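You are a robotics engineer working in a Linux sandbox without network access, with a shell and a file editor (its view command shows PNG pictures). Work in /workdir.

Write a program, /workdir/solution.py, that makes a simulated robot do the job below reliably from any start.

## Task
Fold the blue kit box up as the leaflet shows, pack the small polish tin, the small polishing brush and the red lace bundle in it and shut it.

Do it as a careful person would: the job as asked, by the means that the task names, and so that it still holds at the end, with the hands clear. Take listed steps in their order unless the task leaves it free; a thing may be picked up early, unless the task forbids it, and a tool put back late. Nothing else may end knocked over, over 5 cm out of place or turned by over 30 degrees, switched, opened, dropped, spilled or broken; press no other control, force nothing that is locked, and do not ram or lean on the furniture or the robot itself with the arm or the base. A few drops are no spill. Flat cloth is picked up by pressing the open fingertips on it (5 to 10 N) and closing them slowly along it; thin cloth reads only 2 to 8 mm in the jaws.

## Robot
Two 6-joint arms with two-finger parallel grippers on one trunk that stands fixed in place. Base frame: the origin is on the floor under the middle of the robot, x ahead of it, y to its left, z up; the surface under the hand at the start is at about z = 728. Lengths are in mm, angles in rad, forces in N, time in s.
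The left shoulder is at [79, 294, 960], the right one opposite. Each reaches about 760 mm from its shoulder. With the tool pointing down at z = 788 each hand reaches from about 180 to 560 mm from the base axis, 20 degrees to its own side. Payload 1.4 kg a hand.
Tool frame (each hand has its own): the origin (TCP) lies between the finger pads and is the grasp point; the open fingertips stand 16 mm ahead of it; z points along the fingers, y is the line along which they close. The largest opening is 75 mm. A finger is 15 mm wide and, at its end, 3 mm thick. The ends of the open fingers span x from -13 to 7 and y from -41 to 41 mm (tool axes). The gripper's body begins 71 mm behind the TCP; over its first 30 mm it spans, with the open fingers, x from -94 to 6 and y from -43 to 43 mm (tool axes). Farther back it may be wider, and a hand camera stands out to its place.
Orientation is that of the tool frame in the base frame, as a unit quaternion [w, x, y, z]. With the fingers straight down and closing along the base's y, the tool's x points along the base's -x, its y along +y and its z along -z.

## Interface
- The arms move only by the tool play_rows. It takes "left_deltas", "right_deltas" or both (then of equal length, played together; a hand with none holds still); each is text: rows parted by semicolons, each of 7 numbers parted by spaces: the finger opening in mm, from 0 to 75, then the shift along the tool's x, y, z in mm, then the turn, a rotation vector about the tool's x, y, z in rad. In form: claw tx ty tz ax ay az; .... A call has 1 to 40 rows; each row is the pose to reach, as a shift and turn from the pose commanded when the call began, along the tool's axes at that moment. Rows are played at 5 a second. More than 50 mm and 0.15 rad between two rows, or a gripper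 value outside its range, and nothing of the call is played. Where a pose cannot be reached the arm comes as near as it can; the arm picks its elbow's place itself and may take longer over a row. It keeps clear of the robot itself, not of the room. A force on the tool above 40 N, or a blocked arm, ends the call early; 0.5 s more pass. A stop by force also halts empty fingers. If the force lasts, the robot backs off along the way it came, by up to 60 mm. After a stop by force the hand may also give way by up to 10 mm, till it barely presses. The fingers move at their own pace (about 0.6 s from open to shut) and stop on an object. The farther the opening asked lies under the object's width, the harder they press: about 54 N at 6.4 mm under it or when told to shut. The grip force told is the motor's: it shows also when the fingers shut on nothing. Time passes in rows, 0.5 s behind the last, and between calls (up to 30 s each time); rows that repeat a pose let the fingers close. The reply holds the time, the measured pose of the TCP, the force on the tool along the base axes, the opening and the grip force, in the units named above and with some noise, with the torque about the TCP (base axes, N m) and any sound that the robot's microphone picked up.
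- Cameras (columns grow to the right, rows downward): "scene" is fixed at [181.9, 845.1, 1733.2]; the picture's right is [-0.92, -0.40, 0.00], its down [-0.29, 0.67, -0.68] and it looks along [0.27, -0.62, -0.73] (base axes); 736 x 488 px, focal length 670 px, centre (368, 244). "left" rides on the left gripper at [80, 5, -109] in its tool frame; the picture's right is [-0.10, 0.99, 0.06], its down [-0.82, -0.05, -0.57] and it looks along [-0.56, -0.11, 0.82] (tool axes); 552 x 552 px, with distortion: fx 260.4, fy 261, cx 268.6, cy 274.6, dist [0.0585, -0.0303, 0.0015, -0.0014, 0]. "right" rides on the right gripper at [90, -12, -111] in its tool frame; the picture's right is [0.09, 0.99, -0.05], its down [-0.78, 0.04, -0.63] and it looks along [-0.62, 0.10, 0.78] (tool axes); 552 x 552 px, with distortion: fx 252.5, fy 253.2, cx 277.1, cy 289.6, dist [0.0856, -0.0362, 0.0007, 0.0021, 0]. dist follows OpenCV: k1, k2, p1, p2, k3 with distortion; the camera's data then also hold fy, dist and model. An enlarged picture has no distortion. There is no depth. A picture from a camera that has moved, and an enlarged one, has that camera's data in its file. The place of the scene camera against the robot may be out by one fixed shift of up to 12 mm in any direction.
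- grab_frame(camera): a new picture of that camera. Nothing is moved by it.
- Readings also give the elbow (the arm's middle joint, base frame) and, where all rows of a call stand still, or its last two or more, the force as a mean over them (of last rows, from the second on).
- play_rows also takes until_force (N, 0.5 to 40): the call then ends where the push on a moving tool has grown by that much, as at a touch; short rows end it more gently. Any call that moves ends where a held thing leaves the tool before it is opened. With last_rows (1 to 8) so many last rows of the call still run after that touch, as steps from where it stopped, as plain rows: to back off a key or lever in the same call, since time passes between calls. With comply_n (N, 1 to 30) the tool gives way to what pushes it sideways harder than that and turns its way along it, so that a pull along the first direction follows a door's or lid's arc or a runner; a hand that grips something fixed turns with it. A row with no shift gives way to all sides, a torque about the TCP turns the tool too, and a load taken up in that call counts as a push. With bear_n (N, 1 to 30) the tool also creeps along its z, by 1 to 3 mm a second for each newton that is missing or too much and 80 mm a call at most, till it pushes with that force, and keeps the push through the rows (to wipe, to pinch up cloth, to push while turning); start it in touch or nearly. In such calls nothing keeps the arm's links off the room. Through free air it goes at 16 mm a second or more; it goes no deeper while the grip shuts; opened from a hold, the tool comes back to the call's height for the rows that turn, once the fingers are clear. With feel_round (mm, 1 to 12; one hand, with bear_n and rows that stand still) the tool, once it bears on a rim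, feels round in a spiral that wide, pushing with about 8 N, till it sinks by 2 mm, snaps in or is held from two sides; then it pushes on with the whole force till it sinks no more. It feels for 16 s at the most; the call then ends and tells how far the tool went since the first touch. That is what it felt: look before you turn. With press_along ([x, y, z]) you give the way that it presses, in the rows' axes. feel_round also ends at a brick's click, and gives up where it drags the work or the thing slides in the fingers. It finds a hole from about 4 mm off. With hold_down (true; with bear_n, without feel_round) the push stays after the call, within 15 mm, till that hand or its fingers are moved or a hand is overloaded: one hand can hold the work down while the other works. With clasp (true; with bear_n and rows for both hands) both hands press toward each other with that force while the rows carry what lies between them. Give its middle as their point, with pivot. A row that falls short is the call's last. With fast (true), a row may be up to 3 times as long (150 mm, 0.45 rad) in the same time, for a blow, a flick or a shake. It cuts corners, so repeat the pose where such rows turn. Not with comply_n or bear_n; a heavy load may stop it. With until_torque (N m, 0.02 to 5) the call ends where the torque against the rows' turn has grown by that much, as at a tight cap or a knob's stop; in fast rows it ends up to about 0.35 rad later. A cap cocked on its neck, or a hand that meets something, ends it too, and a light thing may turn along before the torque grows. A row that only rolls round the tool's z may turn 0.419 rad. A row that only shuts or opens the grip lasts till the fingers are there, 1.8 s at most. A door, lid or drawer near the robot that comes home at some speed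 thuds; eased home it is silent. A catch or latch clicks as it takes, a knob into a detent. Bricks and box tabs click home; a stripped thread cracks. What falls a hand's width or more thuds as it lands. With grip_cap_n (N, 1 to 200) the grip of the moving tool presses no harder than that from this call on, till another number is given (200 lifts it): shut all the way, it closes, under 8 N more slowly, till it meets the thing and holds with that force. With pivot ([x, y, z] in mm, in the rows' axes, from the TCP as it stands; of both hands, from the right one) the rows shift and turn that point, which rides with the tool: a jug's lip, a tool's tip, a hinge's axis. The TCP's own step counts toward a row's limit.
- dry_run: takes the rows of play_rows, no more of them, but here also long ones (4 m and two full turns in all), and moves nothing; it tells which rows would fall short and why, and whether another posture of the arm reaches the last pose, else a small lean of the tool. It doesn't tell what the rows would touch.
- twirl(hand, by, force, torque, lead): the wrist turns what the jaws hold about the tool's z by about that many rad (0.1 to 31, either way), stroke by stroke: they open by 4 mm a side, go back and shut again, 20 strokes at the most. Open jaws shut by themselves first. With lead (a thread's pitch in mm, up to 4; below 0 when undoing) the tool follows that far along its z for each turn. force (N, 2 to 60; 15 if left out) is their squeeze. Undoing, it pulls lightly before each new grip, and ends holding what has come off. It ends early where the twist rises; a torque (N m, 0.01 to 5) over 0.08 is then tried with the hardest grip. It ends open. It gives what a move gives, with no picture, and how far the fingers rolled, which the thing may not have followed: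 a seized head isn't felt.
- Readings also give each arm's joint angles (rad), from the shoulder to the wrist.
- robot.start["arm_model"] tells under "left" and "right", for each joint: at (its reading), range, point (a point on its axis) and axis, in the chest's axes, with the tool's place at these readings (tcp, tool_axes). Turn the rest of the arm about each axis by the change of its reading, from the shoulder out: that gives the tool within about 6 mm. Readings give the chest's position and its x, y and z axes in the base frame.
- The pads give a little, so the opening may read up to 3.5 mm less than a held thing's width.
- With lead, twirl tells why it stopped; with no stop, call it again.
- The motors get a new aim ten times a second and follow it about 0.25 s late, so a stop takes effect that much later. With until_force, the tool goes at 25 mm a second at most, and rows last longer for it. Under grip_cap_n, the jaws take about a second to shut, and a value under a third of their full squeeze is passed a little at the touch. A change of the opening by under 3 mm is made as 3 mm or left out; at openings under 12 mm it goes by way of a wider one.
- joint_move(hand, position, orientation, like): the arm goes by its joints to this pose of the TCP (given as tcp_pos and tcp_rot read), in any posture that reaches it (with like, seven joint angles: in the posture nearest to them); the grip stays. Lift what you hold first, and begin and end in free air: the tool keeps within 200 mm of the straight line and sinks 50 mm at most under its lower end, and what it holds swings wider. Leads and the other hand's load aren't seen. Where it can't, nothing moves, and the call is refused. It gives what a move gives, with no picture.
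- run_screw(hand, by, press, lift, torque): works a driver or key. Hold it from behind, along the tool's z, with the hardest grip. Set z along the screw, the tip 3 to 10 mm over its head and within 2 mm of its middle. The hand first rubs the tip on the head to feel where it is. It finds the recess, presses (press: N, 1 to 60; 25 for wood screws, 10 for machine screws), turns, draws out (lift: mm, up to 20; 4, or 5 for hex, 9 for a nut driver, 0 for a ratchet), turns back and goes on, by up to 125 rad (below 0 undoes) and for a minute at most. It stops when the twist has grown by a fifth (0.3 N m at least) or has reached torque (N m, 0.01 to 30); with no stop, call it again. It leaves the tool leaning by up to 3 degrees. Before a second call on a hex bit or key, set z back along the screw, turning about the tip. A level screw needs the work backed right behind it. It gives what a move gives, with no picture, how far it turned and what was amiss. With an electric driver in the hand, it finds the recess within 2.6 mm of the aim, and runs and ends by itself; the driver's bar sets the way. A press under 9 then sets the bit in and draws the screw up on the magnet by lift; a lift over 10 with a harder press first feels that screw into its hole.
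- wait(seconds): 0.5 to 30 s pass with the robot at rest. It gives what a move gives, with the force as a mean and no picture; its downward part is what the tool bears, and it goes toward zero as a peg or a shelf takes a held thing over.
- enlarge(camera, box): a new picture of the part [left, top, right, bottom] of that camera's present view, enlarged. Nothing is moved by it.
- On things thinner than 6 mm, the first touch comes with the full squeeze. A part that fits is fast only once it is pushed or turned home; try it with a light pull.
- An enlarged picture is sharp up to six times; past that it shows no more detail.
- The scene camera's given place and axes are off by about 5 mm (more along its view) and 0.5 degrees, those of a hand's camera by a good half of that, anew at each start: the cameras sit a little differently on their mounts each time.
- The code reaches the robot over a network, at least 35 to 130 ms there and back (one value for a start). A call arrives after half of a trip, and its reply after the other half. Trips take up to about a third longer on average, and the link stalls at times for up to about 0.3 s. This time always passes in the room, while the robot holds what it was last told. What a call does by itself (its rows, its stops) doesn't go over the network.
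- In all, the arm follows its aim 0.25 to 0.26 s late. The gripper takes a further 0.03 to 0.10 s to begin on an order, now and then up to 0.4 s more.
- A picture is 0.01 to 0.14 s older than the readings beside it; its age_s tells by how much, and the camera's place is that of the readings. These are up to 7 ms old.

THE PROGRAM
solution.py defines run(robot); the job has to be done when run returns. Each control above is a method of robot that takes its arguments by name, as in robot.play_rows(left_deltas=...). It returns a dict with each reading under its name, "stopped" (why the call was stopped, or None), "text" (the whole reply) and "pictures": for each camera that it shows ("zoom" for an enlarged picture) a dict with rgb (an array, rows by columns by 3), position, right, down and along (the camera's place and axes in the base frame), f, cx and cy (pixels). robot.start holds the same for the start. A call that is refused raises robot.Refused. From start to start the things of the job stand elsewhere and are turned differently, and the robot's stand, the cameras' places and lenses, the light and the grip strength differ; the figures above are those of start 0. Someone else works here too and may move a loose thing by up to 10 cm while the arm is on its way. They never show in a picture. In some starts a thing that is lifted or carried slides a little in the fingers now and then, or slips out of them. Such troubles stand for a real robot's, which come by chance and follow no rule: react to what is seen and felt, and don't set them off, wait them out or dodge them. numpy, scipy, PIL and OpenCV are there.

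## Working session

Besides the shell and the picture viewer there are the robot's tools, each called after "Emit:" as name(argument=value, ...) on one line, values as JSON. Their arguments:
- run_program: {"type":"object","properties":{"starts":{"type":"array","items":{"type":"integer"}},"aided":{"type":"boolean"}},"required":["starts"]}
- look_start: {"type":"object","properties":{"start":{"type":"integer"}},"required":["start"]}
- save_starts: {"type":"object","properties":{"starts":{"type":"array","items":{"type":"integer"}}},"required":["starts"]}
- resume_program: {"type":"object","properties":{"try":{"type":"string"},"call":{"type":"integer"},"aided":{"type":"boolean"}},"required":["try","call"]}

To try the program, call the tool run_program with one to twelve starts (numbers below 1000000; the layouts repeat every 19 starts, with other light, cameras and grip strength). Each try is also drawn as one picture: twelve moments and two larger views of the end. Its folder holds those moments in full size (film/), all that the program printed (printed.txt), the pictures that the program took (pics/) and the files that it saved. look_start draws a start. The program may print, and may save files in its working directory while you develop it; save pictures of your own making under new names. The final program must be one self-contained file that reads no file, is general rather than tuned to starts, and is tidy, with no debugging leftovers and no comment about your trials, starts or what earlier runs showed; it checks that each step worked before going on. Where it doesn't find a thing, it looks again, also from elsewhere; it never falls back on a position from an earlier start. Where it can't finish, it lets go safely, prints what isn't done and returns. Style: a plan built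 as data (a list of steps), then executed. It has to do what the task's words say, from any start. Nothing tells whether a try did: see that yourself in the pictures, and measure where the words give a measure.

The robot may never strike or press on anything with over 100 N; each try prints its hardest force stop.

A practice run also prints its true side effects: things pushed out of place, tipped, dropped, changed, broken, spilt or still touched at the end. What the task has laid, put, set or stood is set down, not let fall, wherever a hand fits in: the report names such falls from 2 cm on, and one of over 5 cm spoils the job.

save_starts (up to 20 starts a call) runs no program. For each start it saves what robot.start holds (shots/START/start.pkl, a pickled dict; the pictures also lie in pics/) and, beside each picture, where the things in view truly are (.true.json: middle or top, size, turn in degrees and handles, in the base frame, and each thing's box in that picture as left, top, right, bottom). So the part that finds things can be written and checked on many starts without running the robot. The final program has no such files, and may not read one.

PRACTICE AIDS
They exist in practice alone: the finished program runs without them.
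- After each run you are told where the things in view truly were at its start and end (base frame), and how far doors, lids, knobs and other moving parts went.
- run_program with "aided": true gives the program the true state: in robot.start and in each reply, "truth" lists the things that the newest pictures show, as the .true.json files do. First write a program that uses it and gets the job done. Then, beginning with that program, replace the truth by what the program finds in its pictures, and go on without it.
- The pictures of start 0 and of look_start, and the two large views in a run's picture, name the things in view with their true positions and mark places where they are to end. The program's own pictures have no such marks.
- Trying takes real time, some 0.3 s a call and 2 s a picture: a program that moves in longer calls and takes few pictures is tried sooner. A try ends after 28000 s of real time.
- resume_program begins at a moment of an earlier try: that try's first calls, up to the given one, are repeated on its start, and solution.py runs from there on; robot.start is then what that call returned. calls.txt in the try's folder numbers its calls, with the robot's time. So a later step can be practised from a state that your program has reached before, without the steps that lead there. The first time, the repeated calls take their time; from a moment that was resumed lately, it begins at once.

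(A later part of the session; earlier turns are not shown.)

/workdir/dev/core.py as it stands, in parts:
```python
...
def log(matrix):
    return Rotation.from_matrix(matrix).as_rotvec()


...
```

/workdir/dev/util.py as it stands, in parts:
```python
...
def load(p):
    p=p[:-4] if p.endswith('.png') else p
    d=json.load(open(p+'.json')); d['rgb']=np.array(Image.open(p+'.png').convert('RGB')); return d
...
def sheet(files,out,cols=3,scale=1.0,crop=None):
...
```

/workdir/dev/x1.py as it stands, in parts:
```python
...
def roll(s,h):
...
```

View /tmp/s.png

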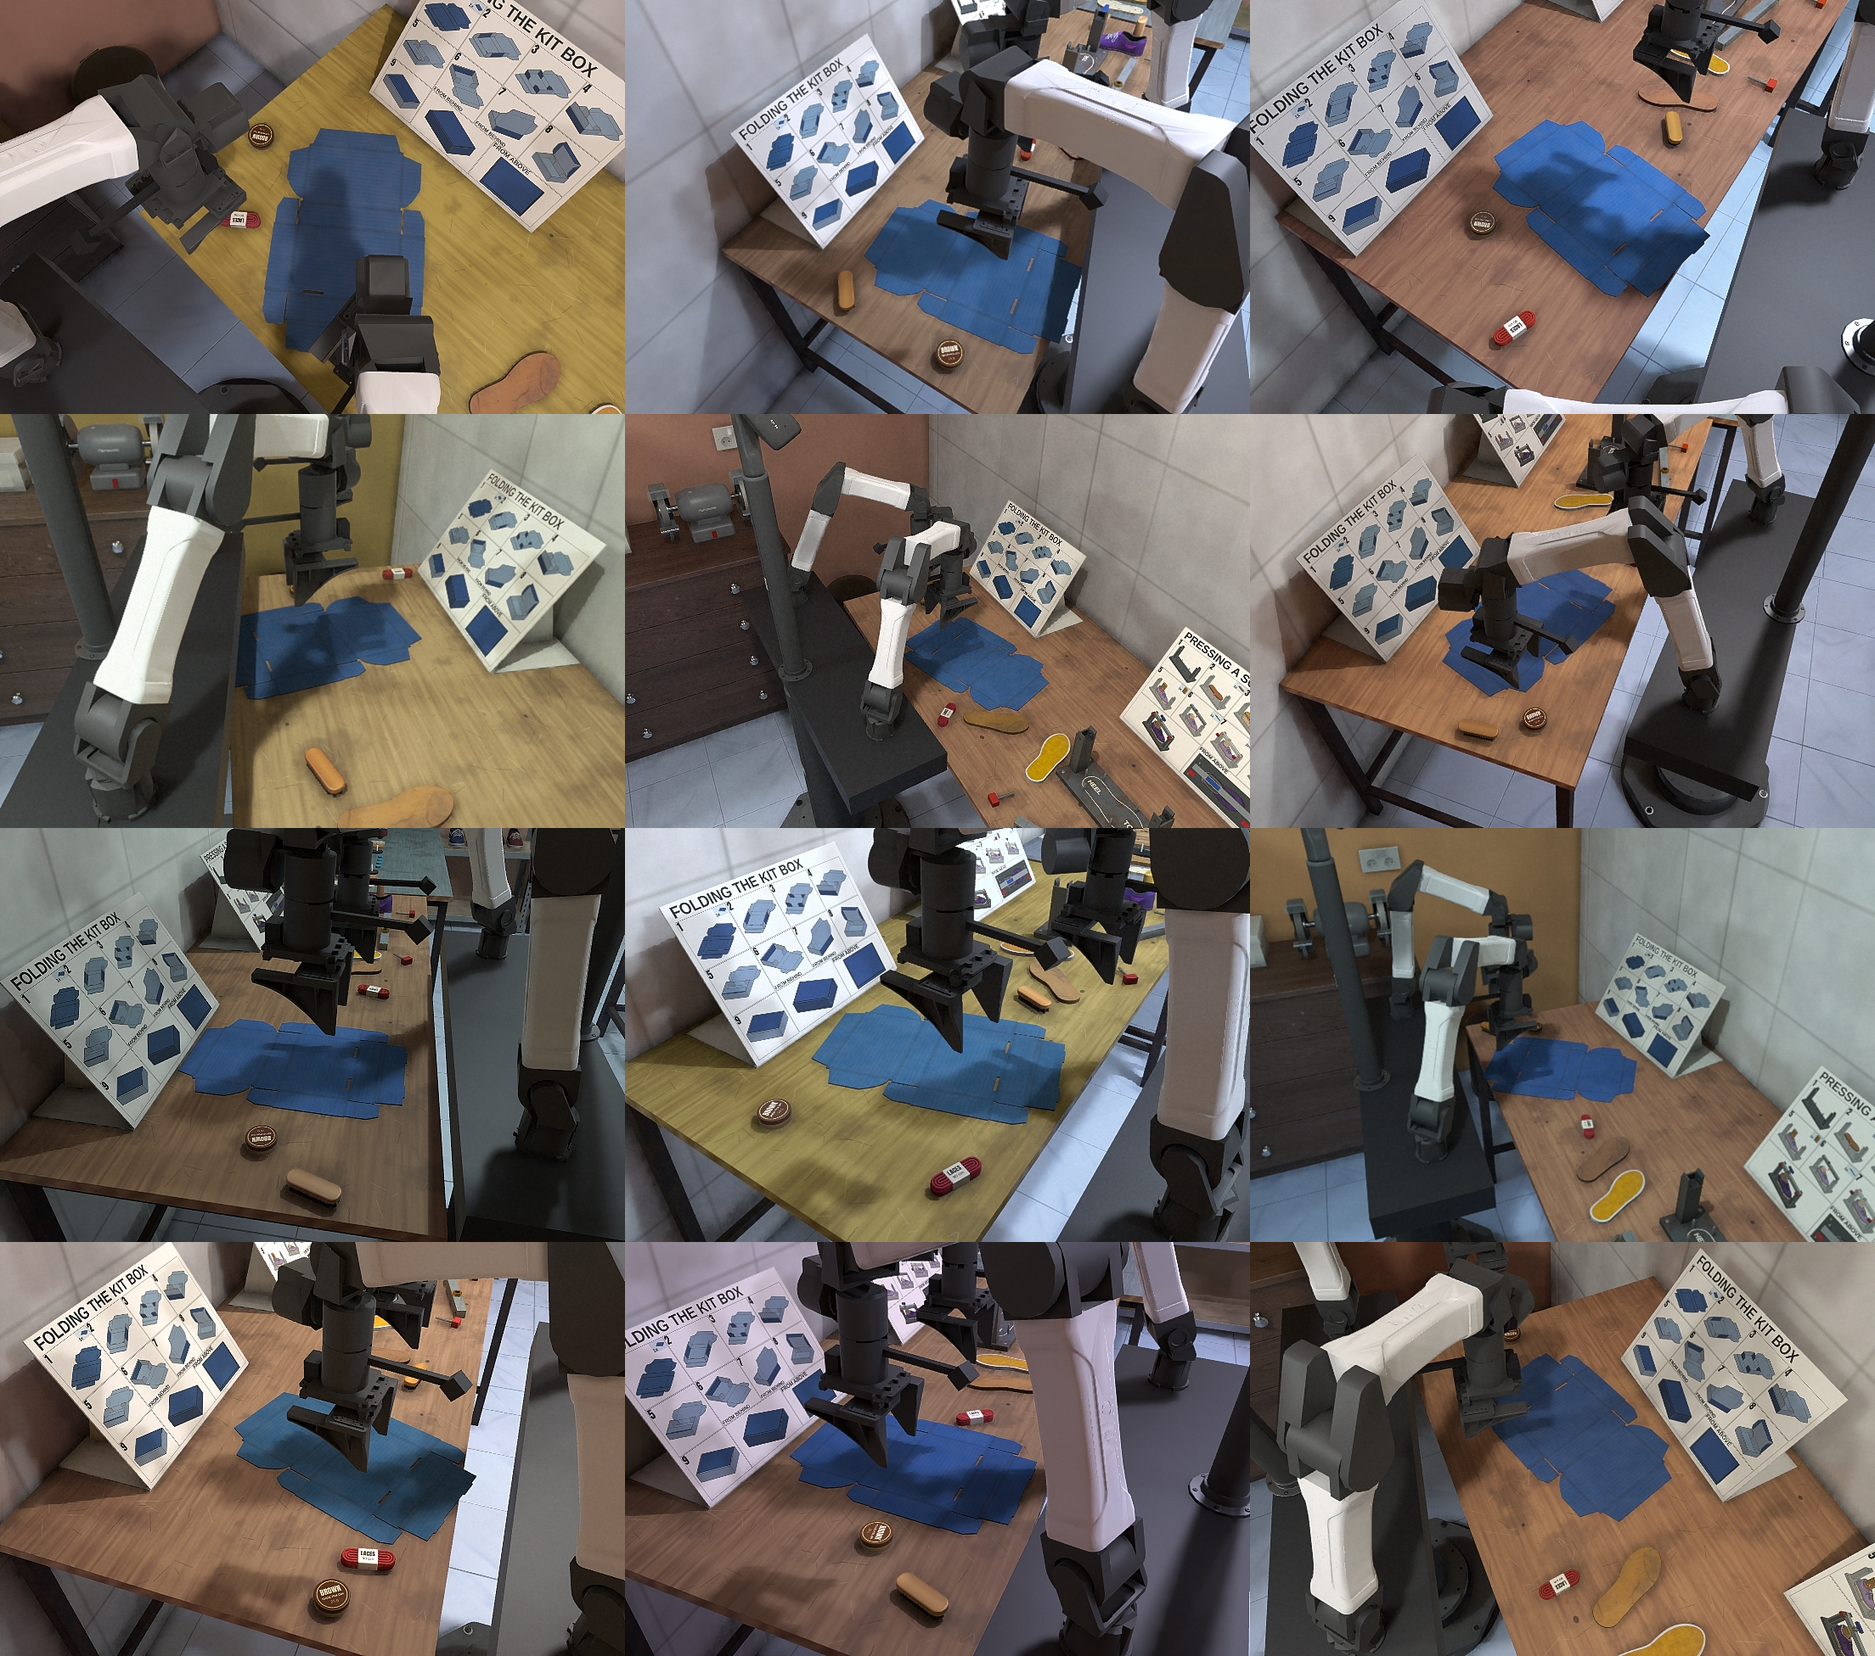

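```bash
cd /workdir/dev; python3 - <<'E'
from util import *
import pickle
from scipy.spatial.transform import Rotation as R
sheet([f'../shots/{n}/pics/000_{c}.png' for n in (97,101,103) for c in('left','right')],'/tmp/s.png',3,.8)
np.set_printoptions(precision=2,suppress=True,linewidth=200)
for c in('left','right'):
    L=[]
    for n in [*range(19),*range(95,114)]:
        s=pickle.load(open(f'../shots/{n}/start.pkl','rb')); p=s['pictures'][c]; M=R.from_quat(np.roll(s[c+'_tcp_rot'],-1)).as_matrix()
        L.append([*(np.array(p['position'])-s[c+'_tcp_pos'])@M,*np.array(p['along'])@M,p['f'],*p['rgb'].shape[:2],*s[c+'_tcp_pos']])
    L=np.array(L); print(L.min(0),L.max(0),sep='\n')
print({k:v for k,v in p.items() if k!='rgb'})
print([(s['pictures']['scene']['rgb'].shape[:2],round(s['pictures']['scene']['f']),s['pictures']['scene'].get('dist') is not None) for s in (pickle.load(open(f'../shots/{n}/start.pkl','rb')) for n in range(95,114))])
E
```

```text
[  77.01    1.85 -111.45   -0.67   -0.12    0.74  185.8   552.    552.    239.8   141.2   931.3 ]
[  89.62   13.99 -105.19   -0.54    0.01    0.84  260.4   552.    552.    376.7   448.4  1018.1 ]
[  78.4   -13.68 -112.1    -0.68   -0.01    0.73  183.4   552.    552.    257.5  -279.5   932.3 ]
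[  90.5    -1.47 -104.93   -0.54    0.13    0.84  260.    552.    552.    365.     46.6  1005.5 ]
{'position': array([ 233.9, -118.1, 1082.4]), 'right': array([-0.18,  0.98,  0.02]), 'down': array([0.78, 0.13, 0.61]), 'along': array([ 0.6 ,  0.13, -0.79]), 'f': 203.7, 'cx': 264.9, 'cy': 264.0, 'fy': 203.9, 'dist': array([ 0.06, -0.01,  0.  , -0.  ,  0.  ]), 'model': 'radial', 'age_s': 0.038}
[((488, 736), 619, False), ((488, 736), 516, False), ((488, 736), 670, False), ((488, 736), 572, False), ((488, 736), 670, False), ((488, 736), 670, False), ((488, 736), 576, False), ((488, 736), 640, False), ((488, 736), 670, False), ((488, 736), 615, False), ((488, 736), 636, False), ((488, 736), 555, False), ((488, 736), 638, False), ((488, 736), 670, False), ((488, 736), 642, False), ((488, 736), 548, False), ((488, 736), 586, False), ((488, 736), 495, False), ((488, 736), 670, False)]
```

View /tmp/s.png

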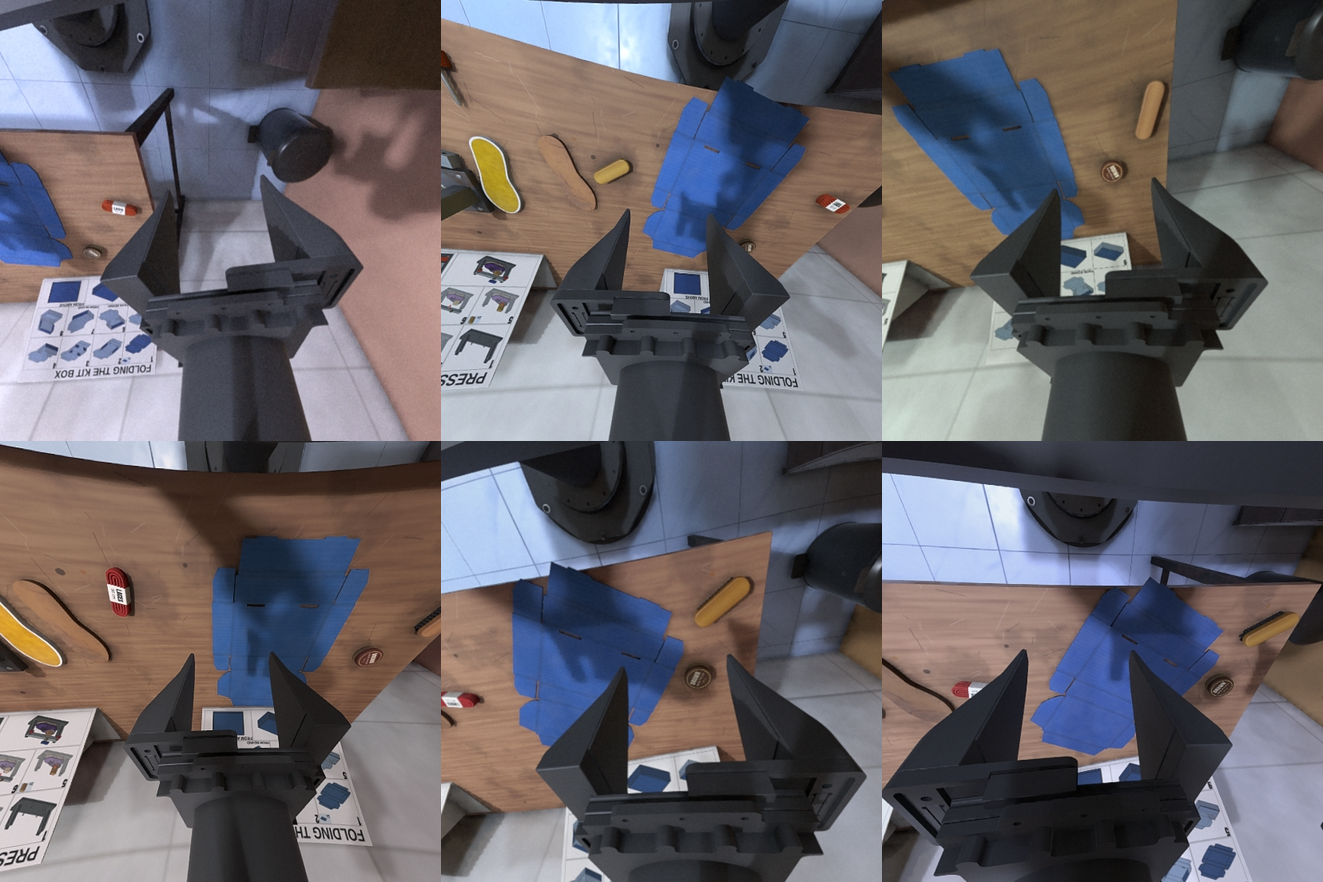

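Emit:
save_starts(starts=[114,115,116,117,118,119,120,121,122,123,124,125,126,127,128,129,130,131,132])

```text
shots/114: start.pkl, pics/000_scene.true.json, pics/000_right.true.json, pics/000_left.true.json
shots/115: start.pkl, pics/000_scene.true.json, pics/000_right.true.json, pics/000_left.true.json
shots/116: start.pkl, pics/000_scene.true.json, pics/000_right.true.json, pics/000_left.true.json
shots/117: start.pkl, pics/000_scene.true.json, pics/000_right.true.json, pics/000_left.true.json
shots/118: start.pkl, pics/000_scene.true.json, pics/000_right.true.json, pics/000_left.true.json
shots/119: start.pkl, pics/000_scene.true.json, pics/000_right.true.json, pics/000_left.true.json
shots/120: start.pkl, pics/000_scene.true.json, pics/000_right.true.json, pics/000_left.true.json
shots/121: start.pkl, pics/000_scene.true.json, pics/000_right.true.json, pics/000_left.true.json
shots/122: start.pkl, pics/000_scene.true.json, pics/000_right.true.json, pics/000_left.true.json
shots/123: start.pkl, pics/000_scene.true.json, pics/000_right.true.json, pics/000_left.true.json
shots/124: start.pkl, pics/000_scene.true.json, pics/000_right.true.json, pics/000_left.true.json
shots/125: start.pkl, pics/000_scene.true.json, pics/000_right.true.json, pics/000_left.true.json
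shots/126: start.pkl, pics/000_scene.true.json, pics/000_right.true.json, pics/000_left.true.json
shots/127: start.pkl, pics/000_scene.true.json, pics/000_right.true.json, pics/000_left.true.json
shots/128: start.pkl, pics/000_scene.true.json, pics/000_right.true.json, pics/000_left.true.json
shots/129: start.pkl, pics/000_scene.true.json, pics/000_right.true.json, pics/000_left.true.json
shots/130: start.pkl, pics/000_scene.true.json, pics/000_right.true.json, pics/000_left.true.json
shots/131: start.pkl, pics/000_scene.true.json, pics/000_right.true.json, pics/000_left.true.json
shots/132: start.pkl, pics/000_scene.true.json, pics/000_right.true.json, pics/000_left.true.json
```

```bash
cd /workdir/dev; python3 - <<'E'
from util import *
import pickle
ims=[];G=[]
H=np.zeros((57*2,300))
for i,n in enumerate([*range(19),*range(95,133)]):
    s=pickle.load(open(f'../shots/{n}/start.pkl','rb'))
    for k,c in enumerate(('left','right')):
        f=cv2.GaussianBlur(s['pictures'][c]['rgb'].astype(np.float32),(0,0),1)
        g=f[470:540,250:310].mean((0,1)); G.append(g); f=f/g*g.mean()
        lr=np.log((f[...,2]+4)/(f[...,0]+4))
        H[2*i+k]=np.histogram(lr[:330],300,(-1.5,2.25))[0]
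        if n in(97,101,103,120,125,131): ims.append(cv2.applyColorMap(np.clip((lr+1.5)/3.5*255,0,255).astype(np.uint8),cv2.COLORMAP_TURBO)[:400,:,::-1].copy())
G=np.array(G); print(G.min(0),G.max(0),np.percentile(np.log(G[:,2]/G[:,0]),[0,10,50,90,100]))
h=cv2.resize(np.clip(np.sqrt(H/3000)*255,0,255).astype(np.uint8),(1200,456),interpolation=0); h=np.dstack([h]*3)
for v in(-1,-.5,0,.5,1,1.5): h[:,int((v+1.5)/3.75*1200)]=(255,0,0)
sheet(ims,'/tmp/a.png',4,.545); sheet(['/tmp/a.png',h],'/tmp/s.png',1)
D=np.array([[p['f'],*p['dist']] for n in range(95,133) for c in('left','right') for p in [pickle.load(open(f'../shots/{n}/start.pkl','rb'))['pictures'][c]]]); print(D.min(0),D.max(0))
print({pickle.load(open(f'../shots/{n}/start.pkl','rb'))['pictures']['left'].get('model') for n in range(95,133)})
E
```

```text
[17.343409 14.909127 11.749491] [81.442184 80.60668  87.70304 ] [-0.50180727 -0.17085512 -0.01833059  0.11951918  0.20366988]
[ 1.858e+02  4.810e-02 -4.910e-02 -2.200e-03 -1.800e-03  0.000e+00] [2.702e+02 1.000e-01 7.500e-03 2.300e-03 2.300e-03 0.000e+00]
{'radial'}
```

View /tmp/s.png

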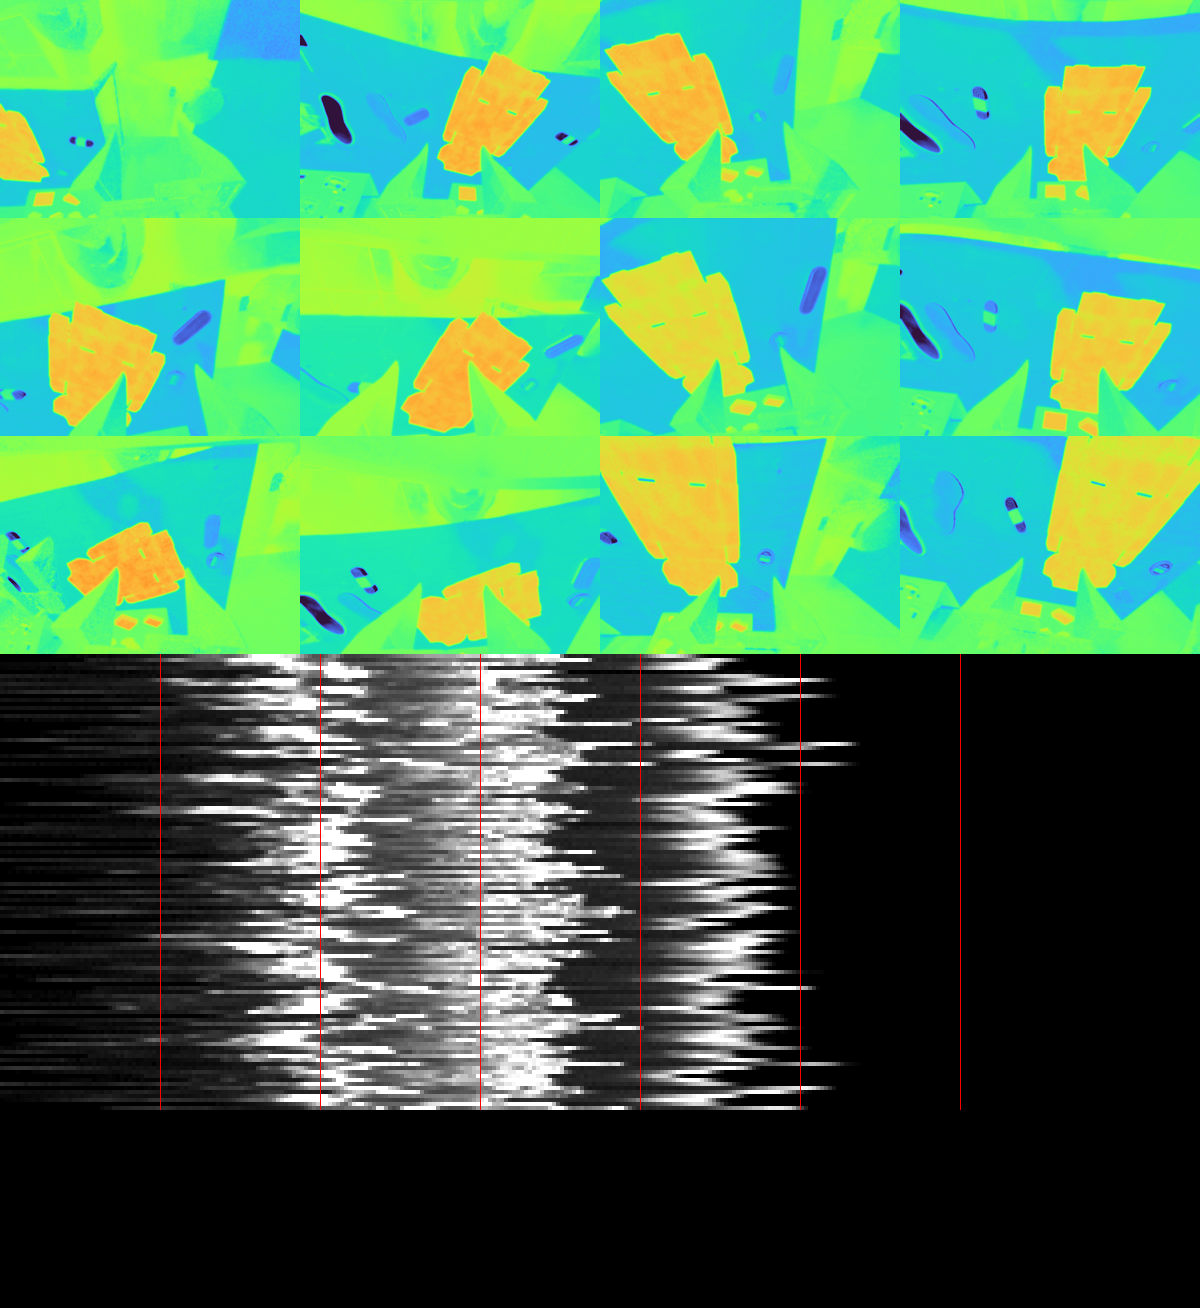

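```bash
cd /workdir/dev; python3 - <<'E'
from util import *
import pickle,glob
np.set_printoptions(precision=2,suppress=True,linewidth=200)
def modes(rgb):
    f=cv2.GaussianBlur(rgb.astype(np.float32),(0,0),1); lr=np.log((f[...,2]+4)/(f[...,0]+4))[:330]
    top=np.percentile(lr,99); card=np.median(lr[lr>top-.25]); w=lr[lr<card-.95]
    return card,np.median(w) if len(w) else np.nan,(lr>top-.25).mean(),np.percentile(lr[lr>top-.45],10)
for c in 'left','right':
    for f in sorted(glob.glob(f'../runs/0[234]*_start6/pics/*{c}.png'))[::9]: print(f[8:11],np.array(modes(load(f)['rgb'])),end=' ')
    print()
M=np.array([modes(pickle.load(open(f'../shots/{n}/start.pkl','rb'))['pictures'][c]['rgb']) for n in [*range(19),*range(95,133)] for c in('left','right')])
print(np.nanpercentile(np.c_[M,M[:,0]-M[:,1]],[0,5,50,95,100],axis=0))
F=[sorted(glob.glob(f'../runs/{r}_start6/pics/*[t].png'))[k] for r,k in(('025',-1),('029',0),('029',3),('029',-1),('032',-1),('042',0),('042',1),('048',-1))]
ims=[]
for f in F: ims.append(load(f)['rgb'][:380])
for r in ims[:]:
    f=cv2.GaussianBlur(r.astype(np.float32),(0,0),.7); lr=np.log((f[...,2]+4)/(f[...,0]+4)); ims.append(cv2.applyColorMap(np.clip((lr+1.5)/3.5*255,0,255).astype(np.uint8),cv2.COLORMAP_TURBO)[:,:,::-1].copy())
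sheet(ims,'/tmp/s.png',4,.8)
E
```

```text
022 [ 0.64 -0.58  0.17  0.54] 025 [ 0.66 -0.6   0.38  0.59] 026 [ 0.68 -0.57  0.15  0.58] 033 [ 0.75 -0.63  0.17  0.62] 042 [ 0.67 -0.61  0.11  0.46] 045 [ 0.52 -0.48  0.16  0.37] 048 [ 0.53 -0.59  0.19  0.41] 
020 [ 0.78 -0.54  0.48  0.7 ] 021 [ 0.76 -0.52  0.39  0.67] 022 [ 0.76 -0.51  0.41  0.65] 025 [ 0.83 -0.59  0.15  0.7 ] 027 [ 0.78 -0.55  0.05  0.66] 031 [ 0.82 -0.51  0.25  0.72] 036 [ 0.9  -0.56  0.08  0.66] 040 [ 0.79 -0.59  0.2   0.7 ] 
[[ 0.18 -0.87  0.04  0.01  1.  ]
 [ 0.57 -0.68  0.07  0.29  1.05]
 [ 0.73 -0.5   0.16  0.62  1.23]
 [ 0.92 -0.34  0.31  0.81  1.45]
 [ 1.04 -0.27  0.43  0.92  1.6 ]]
```

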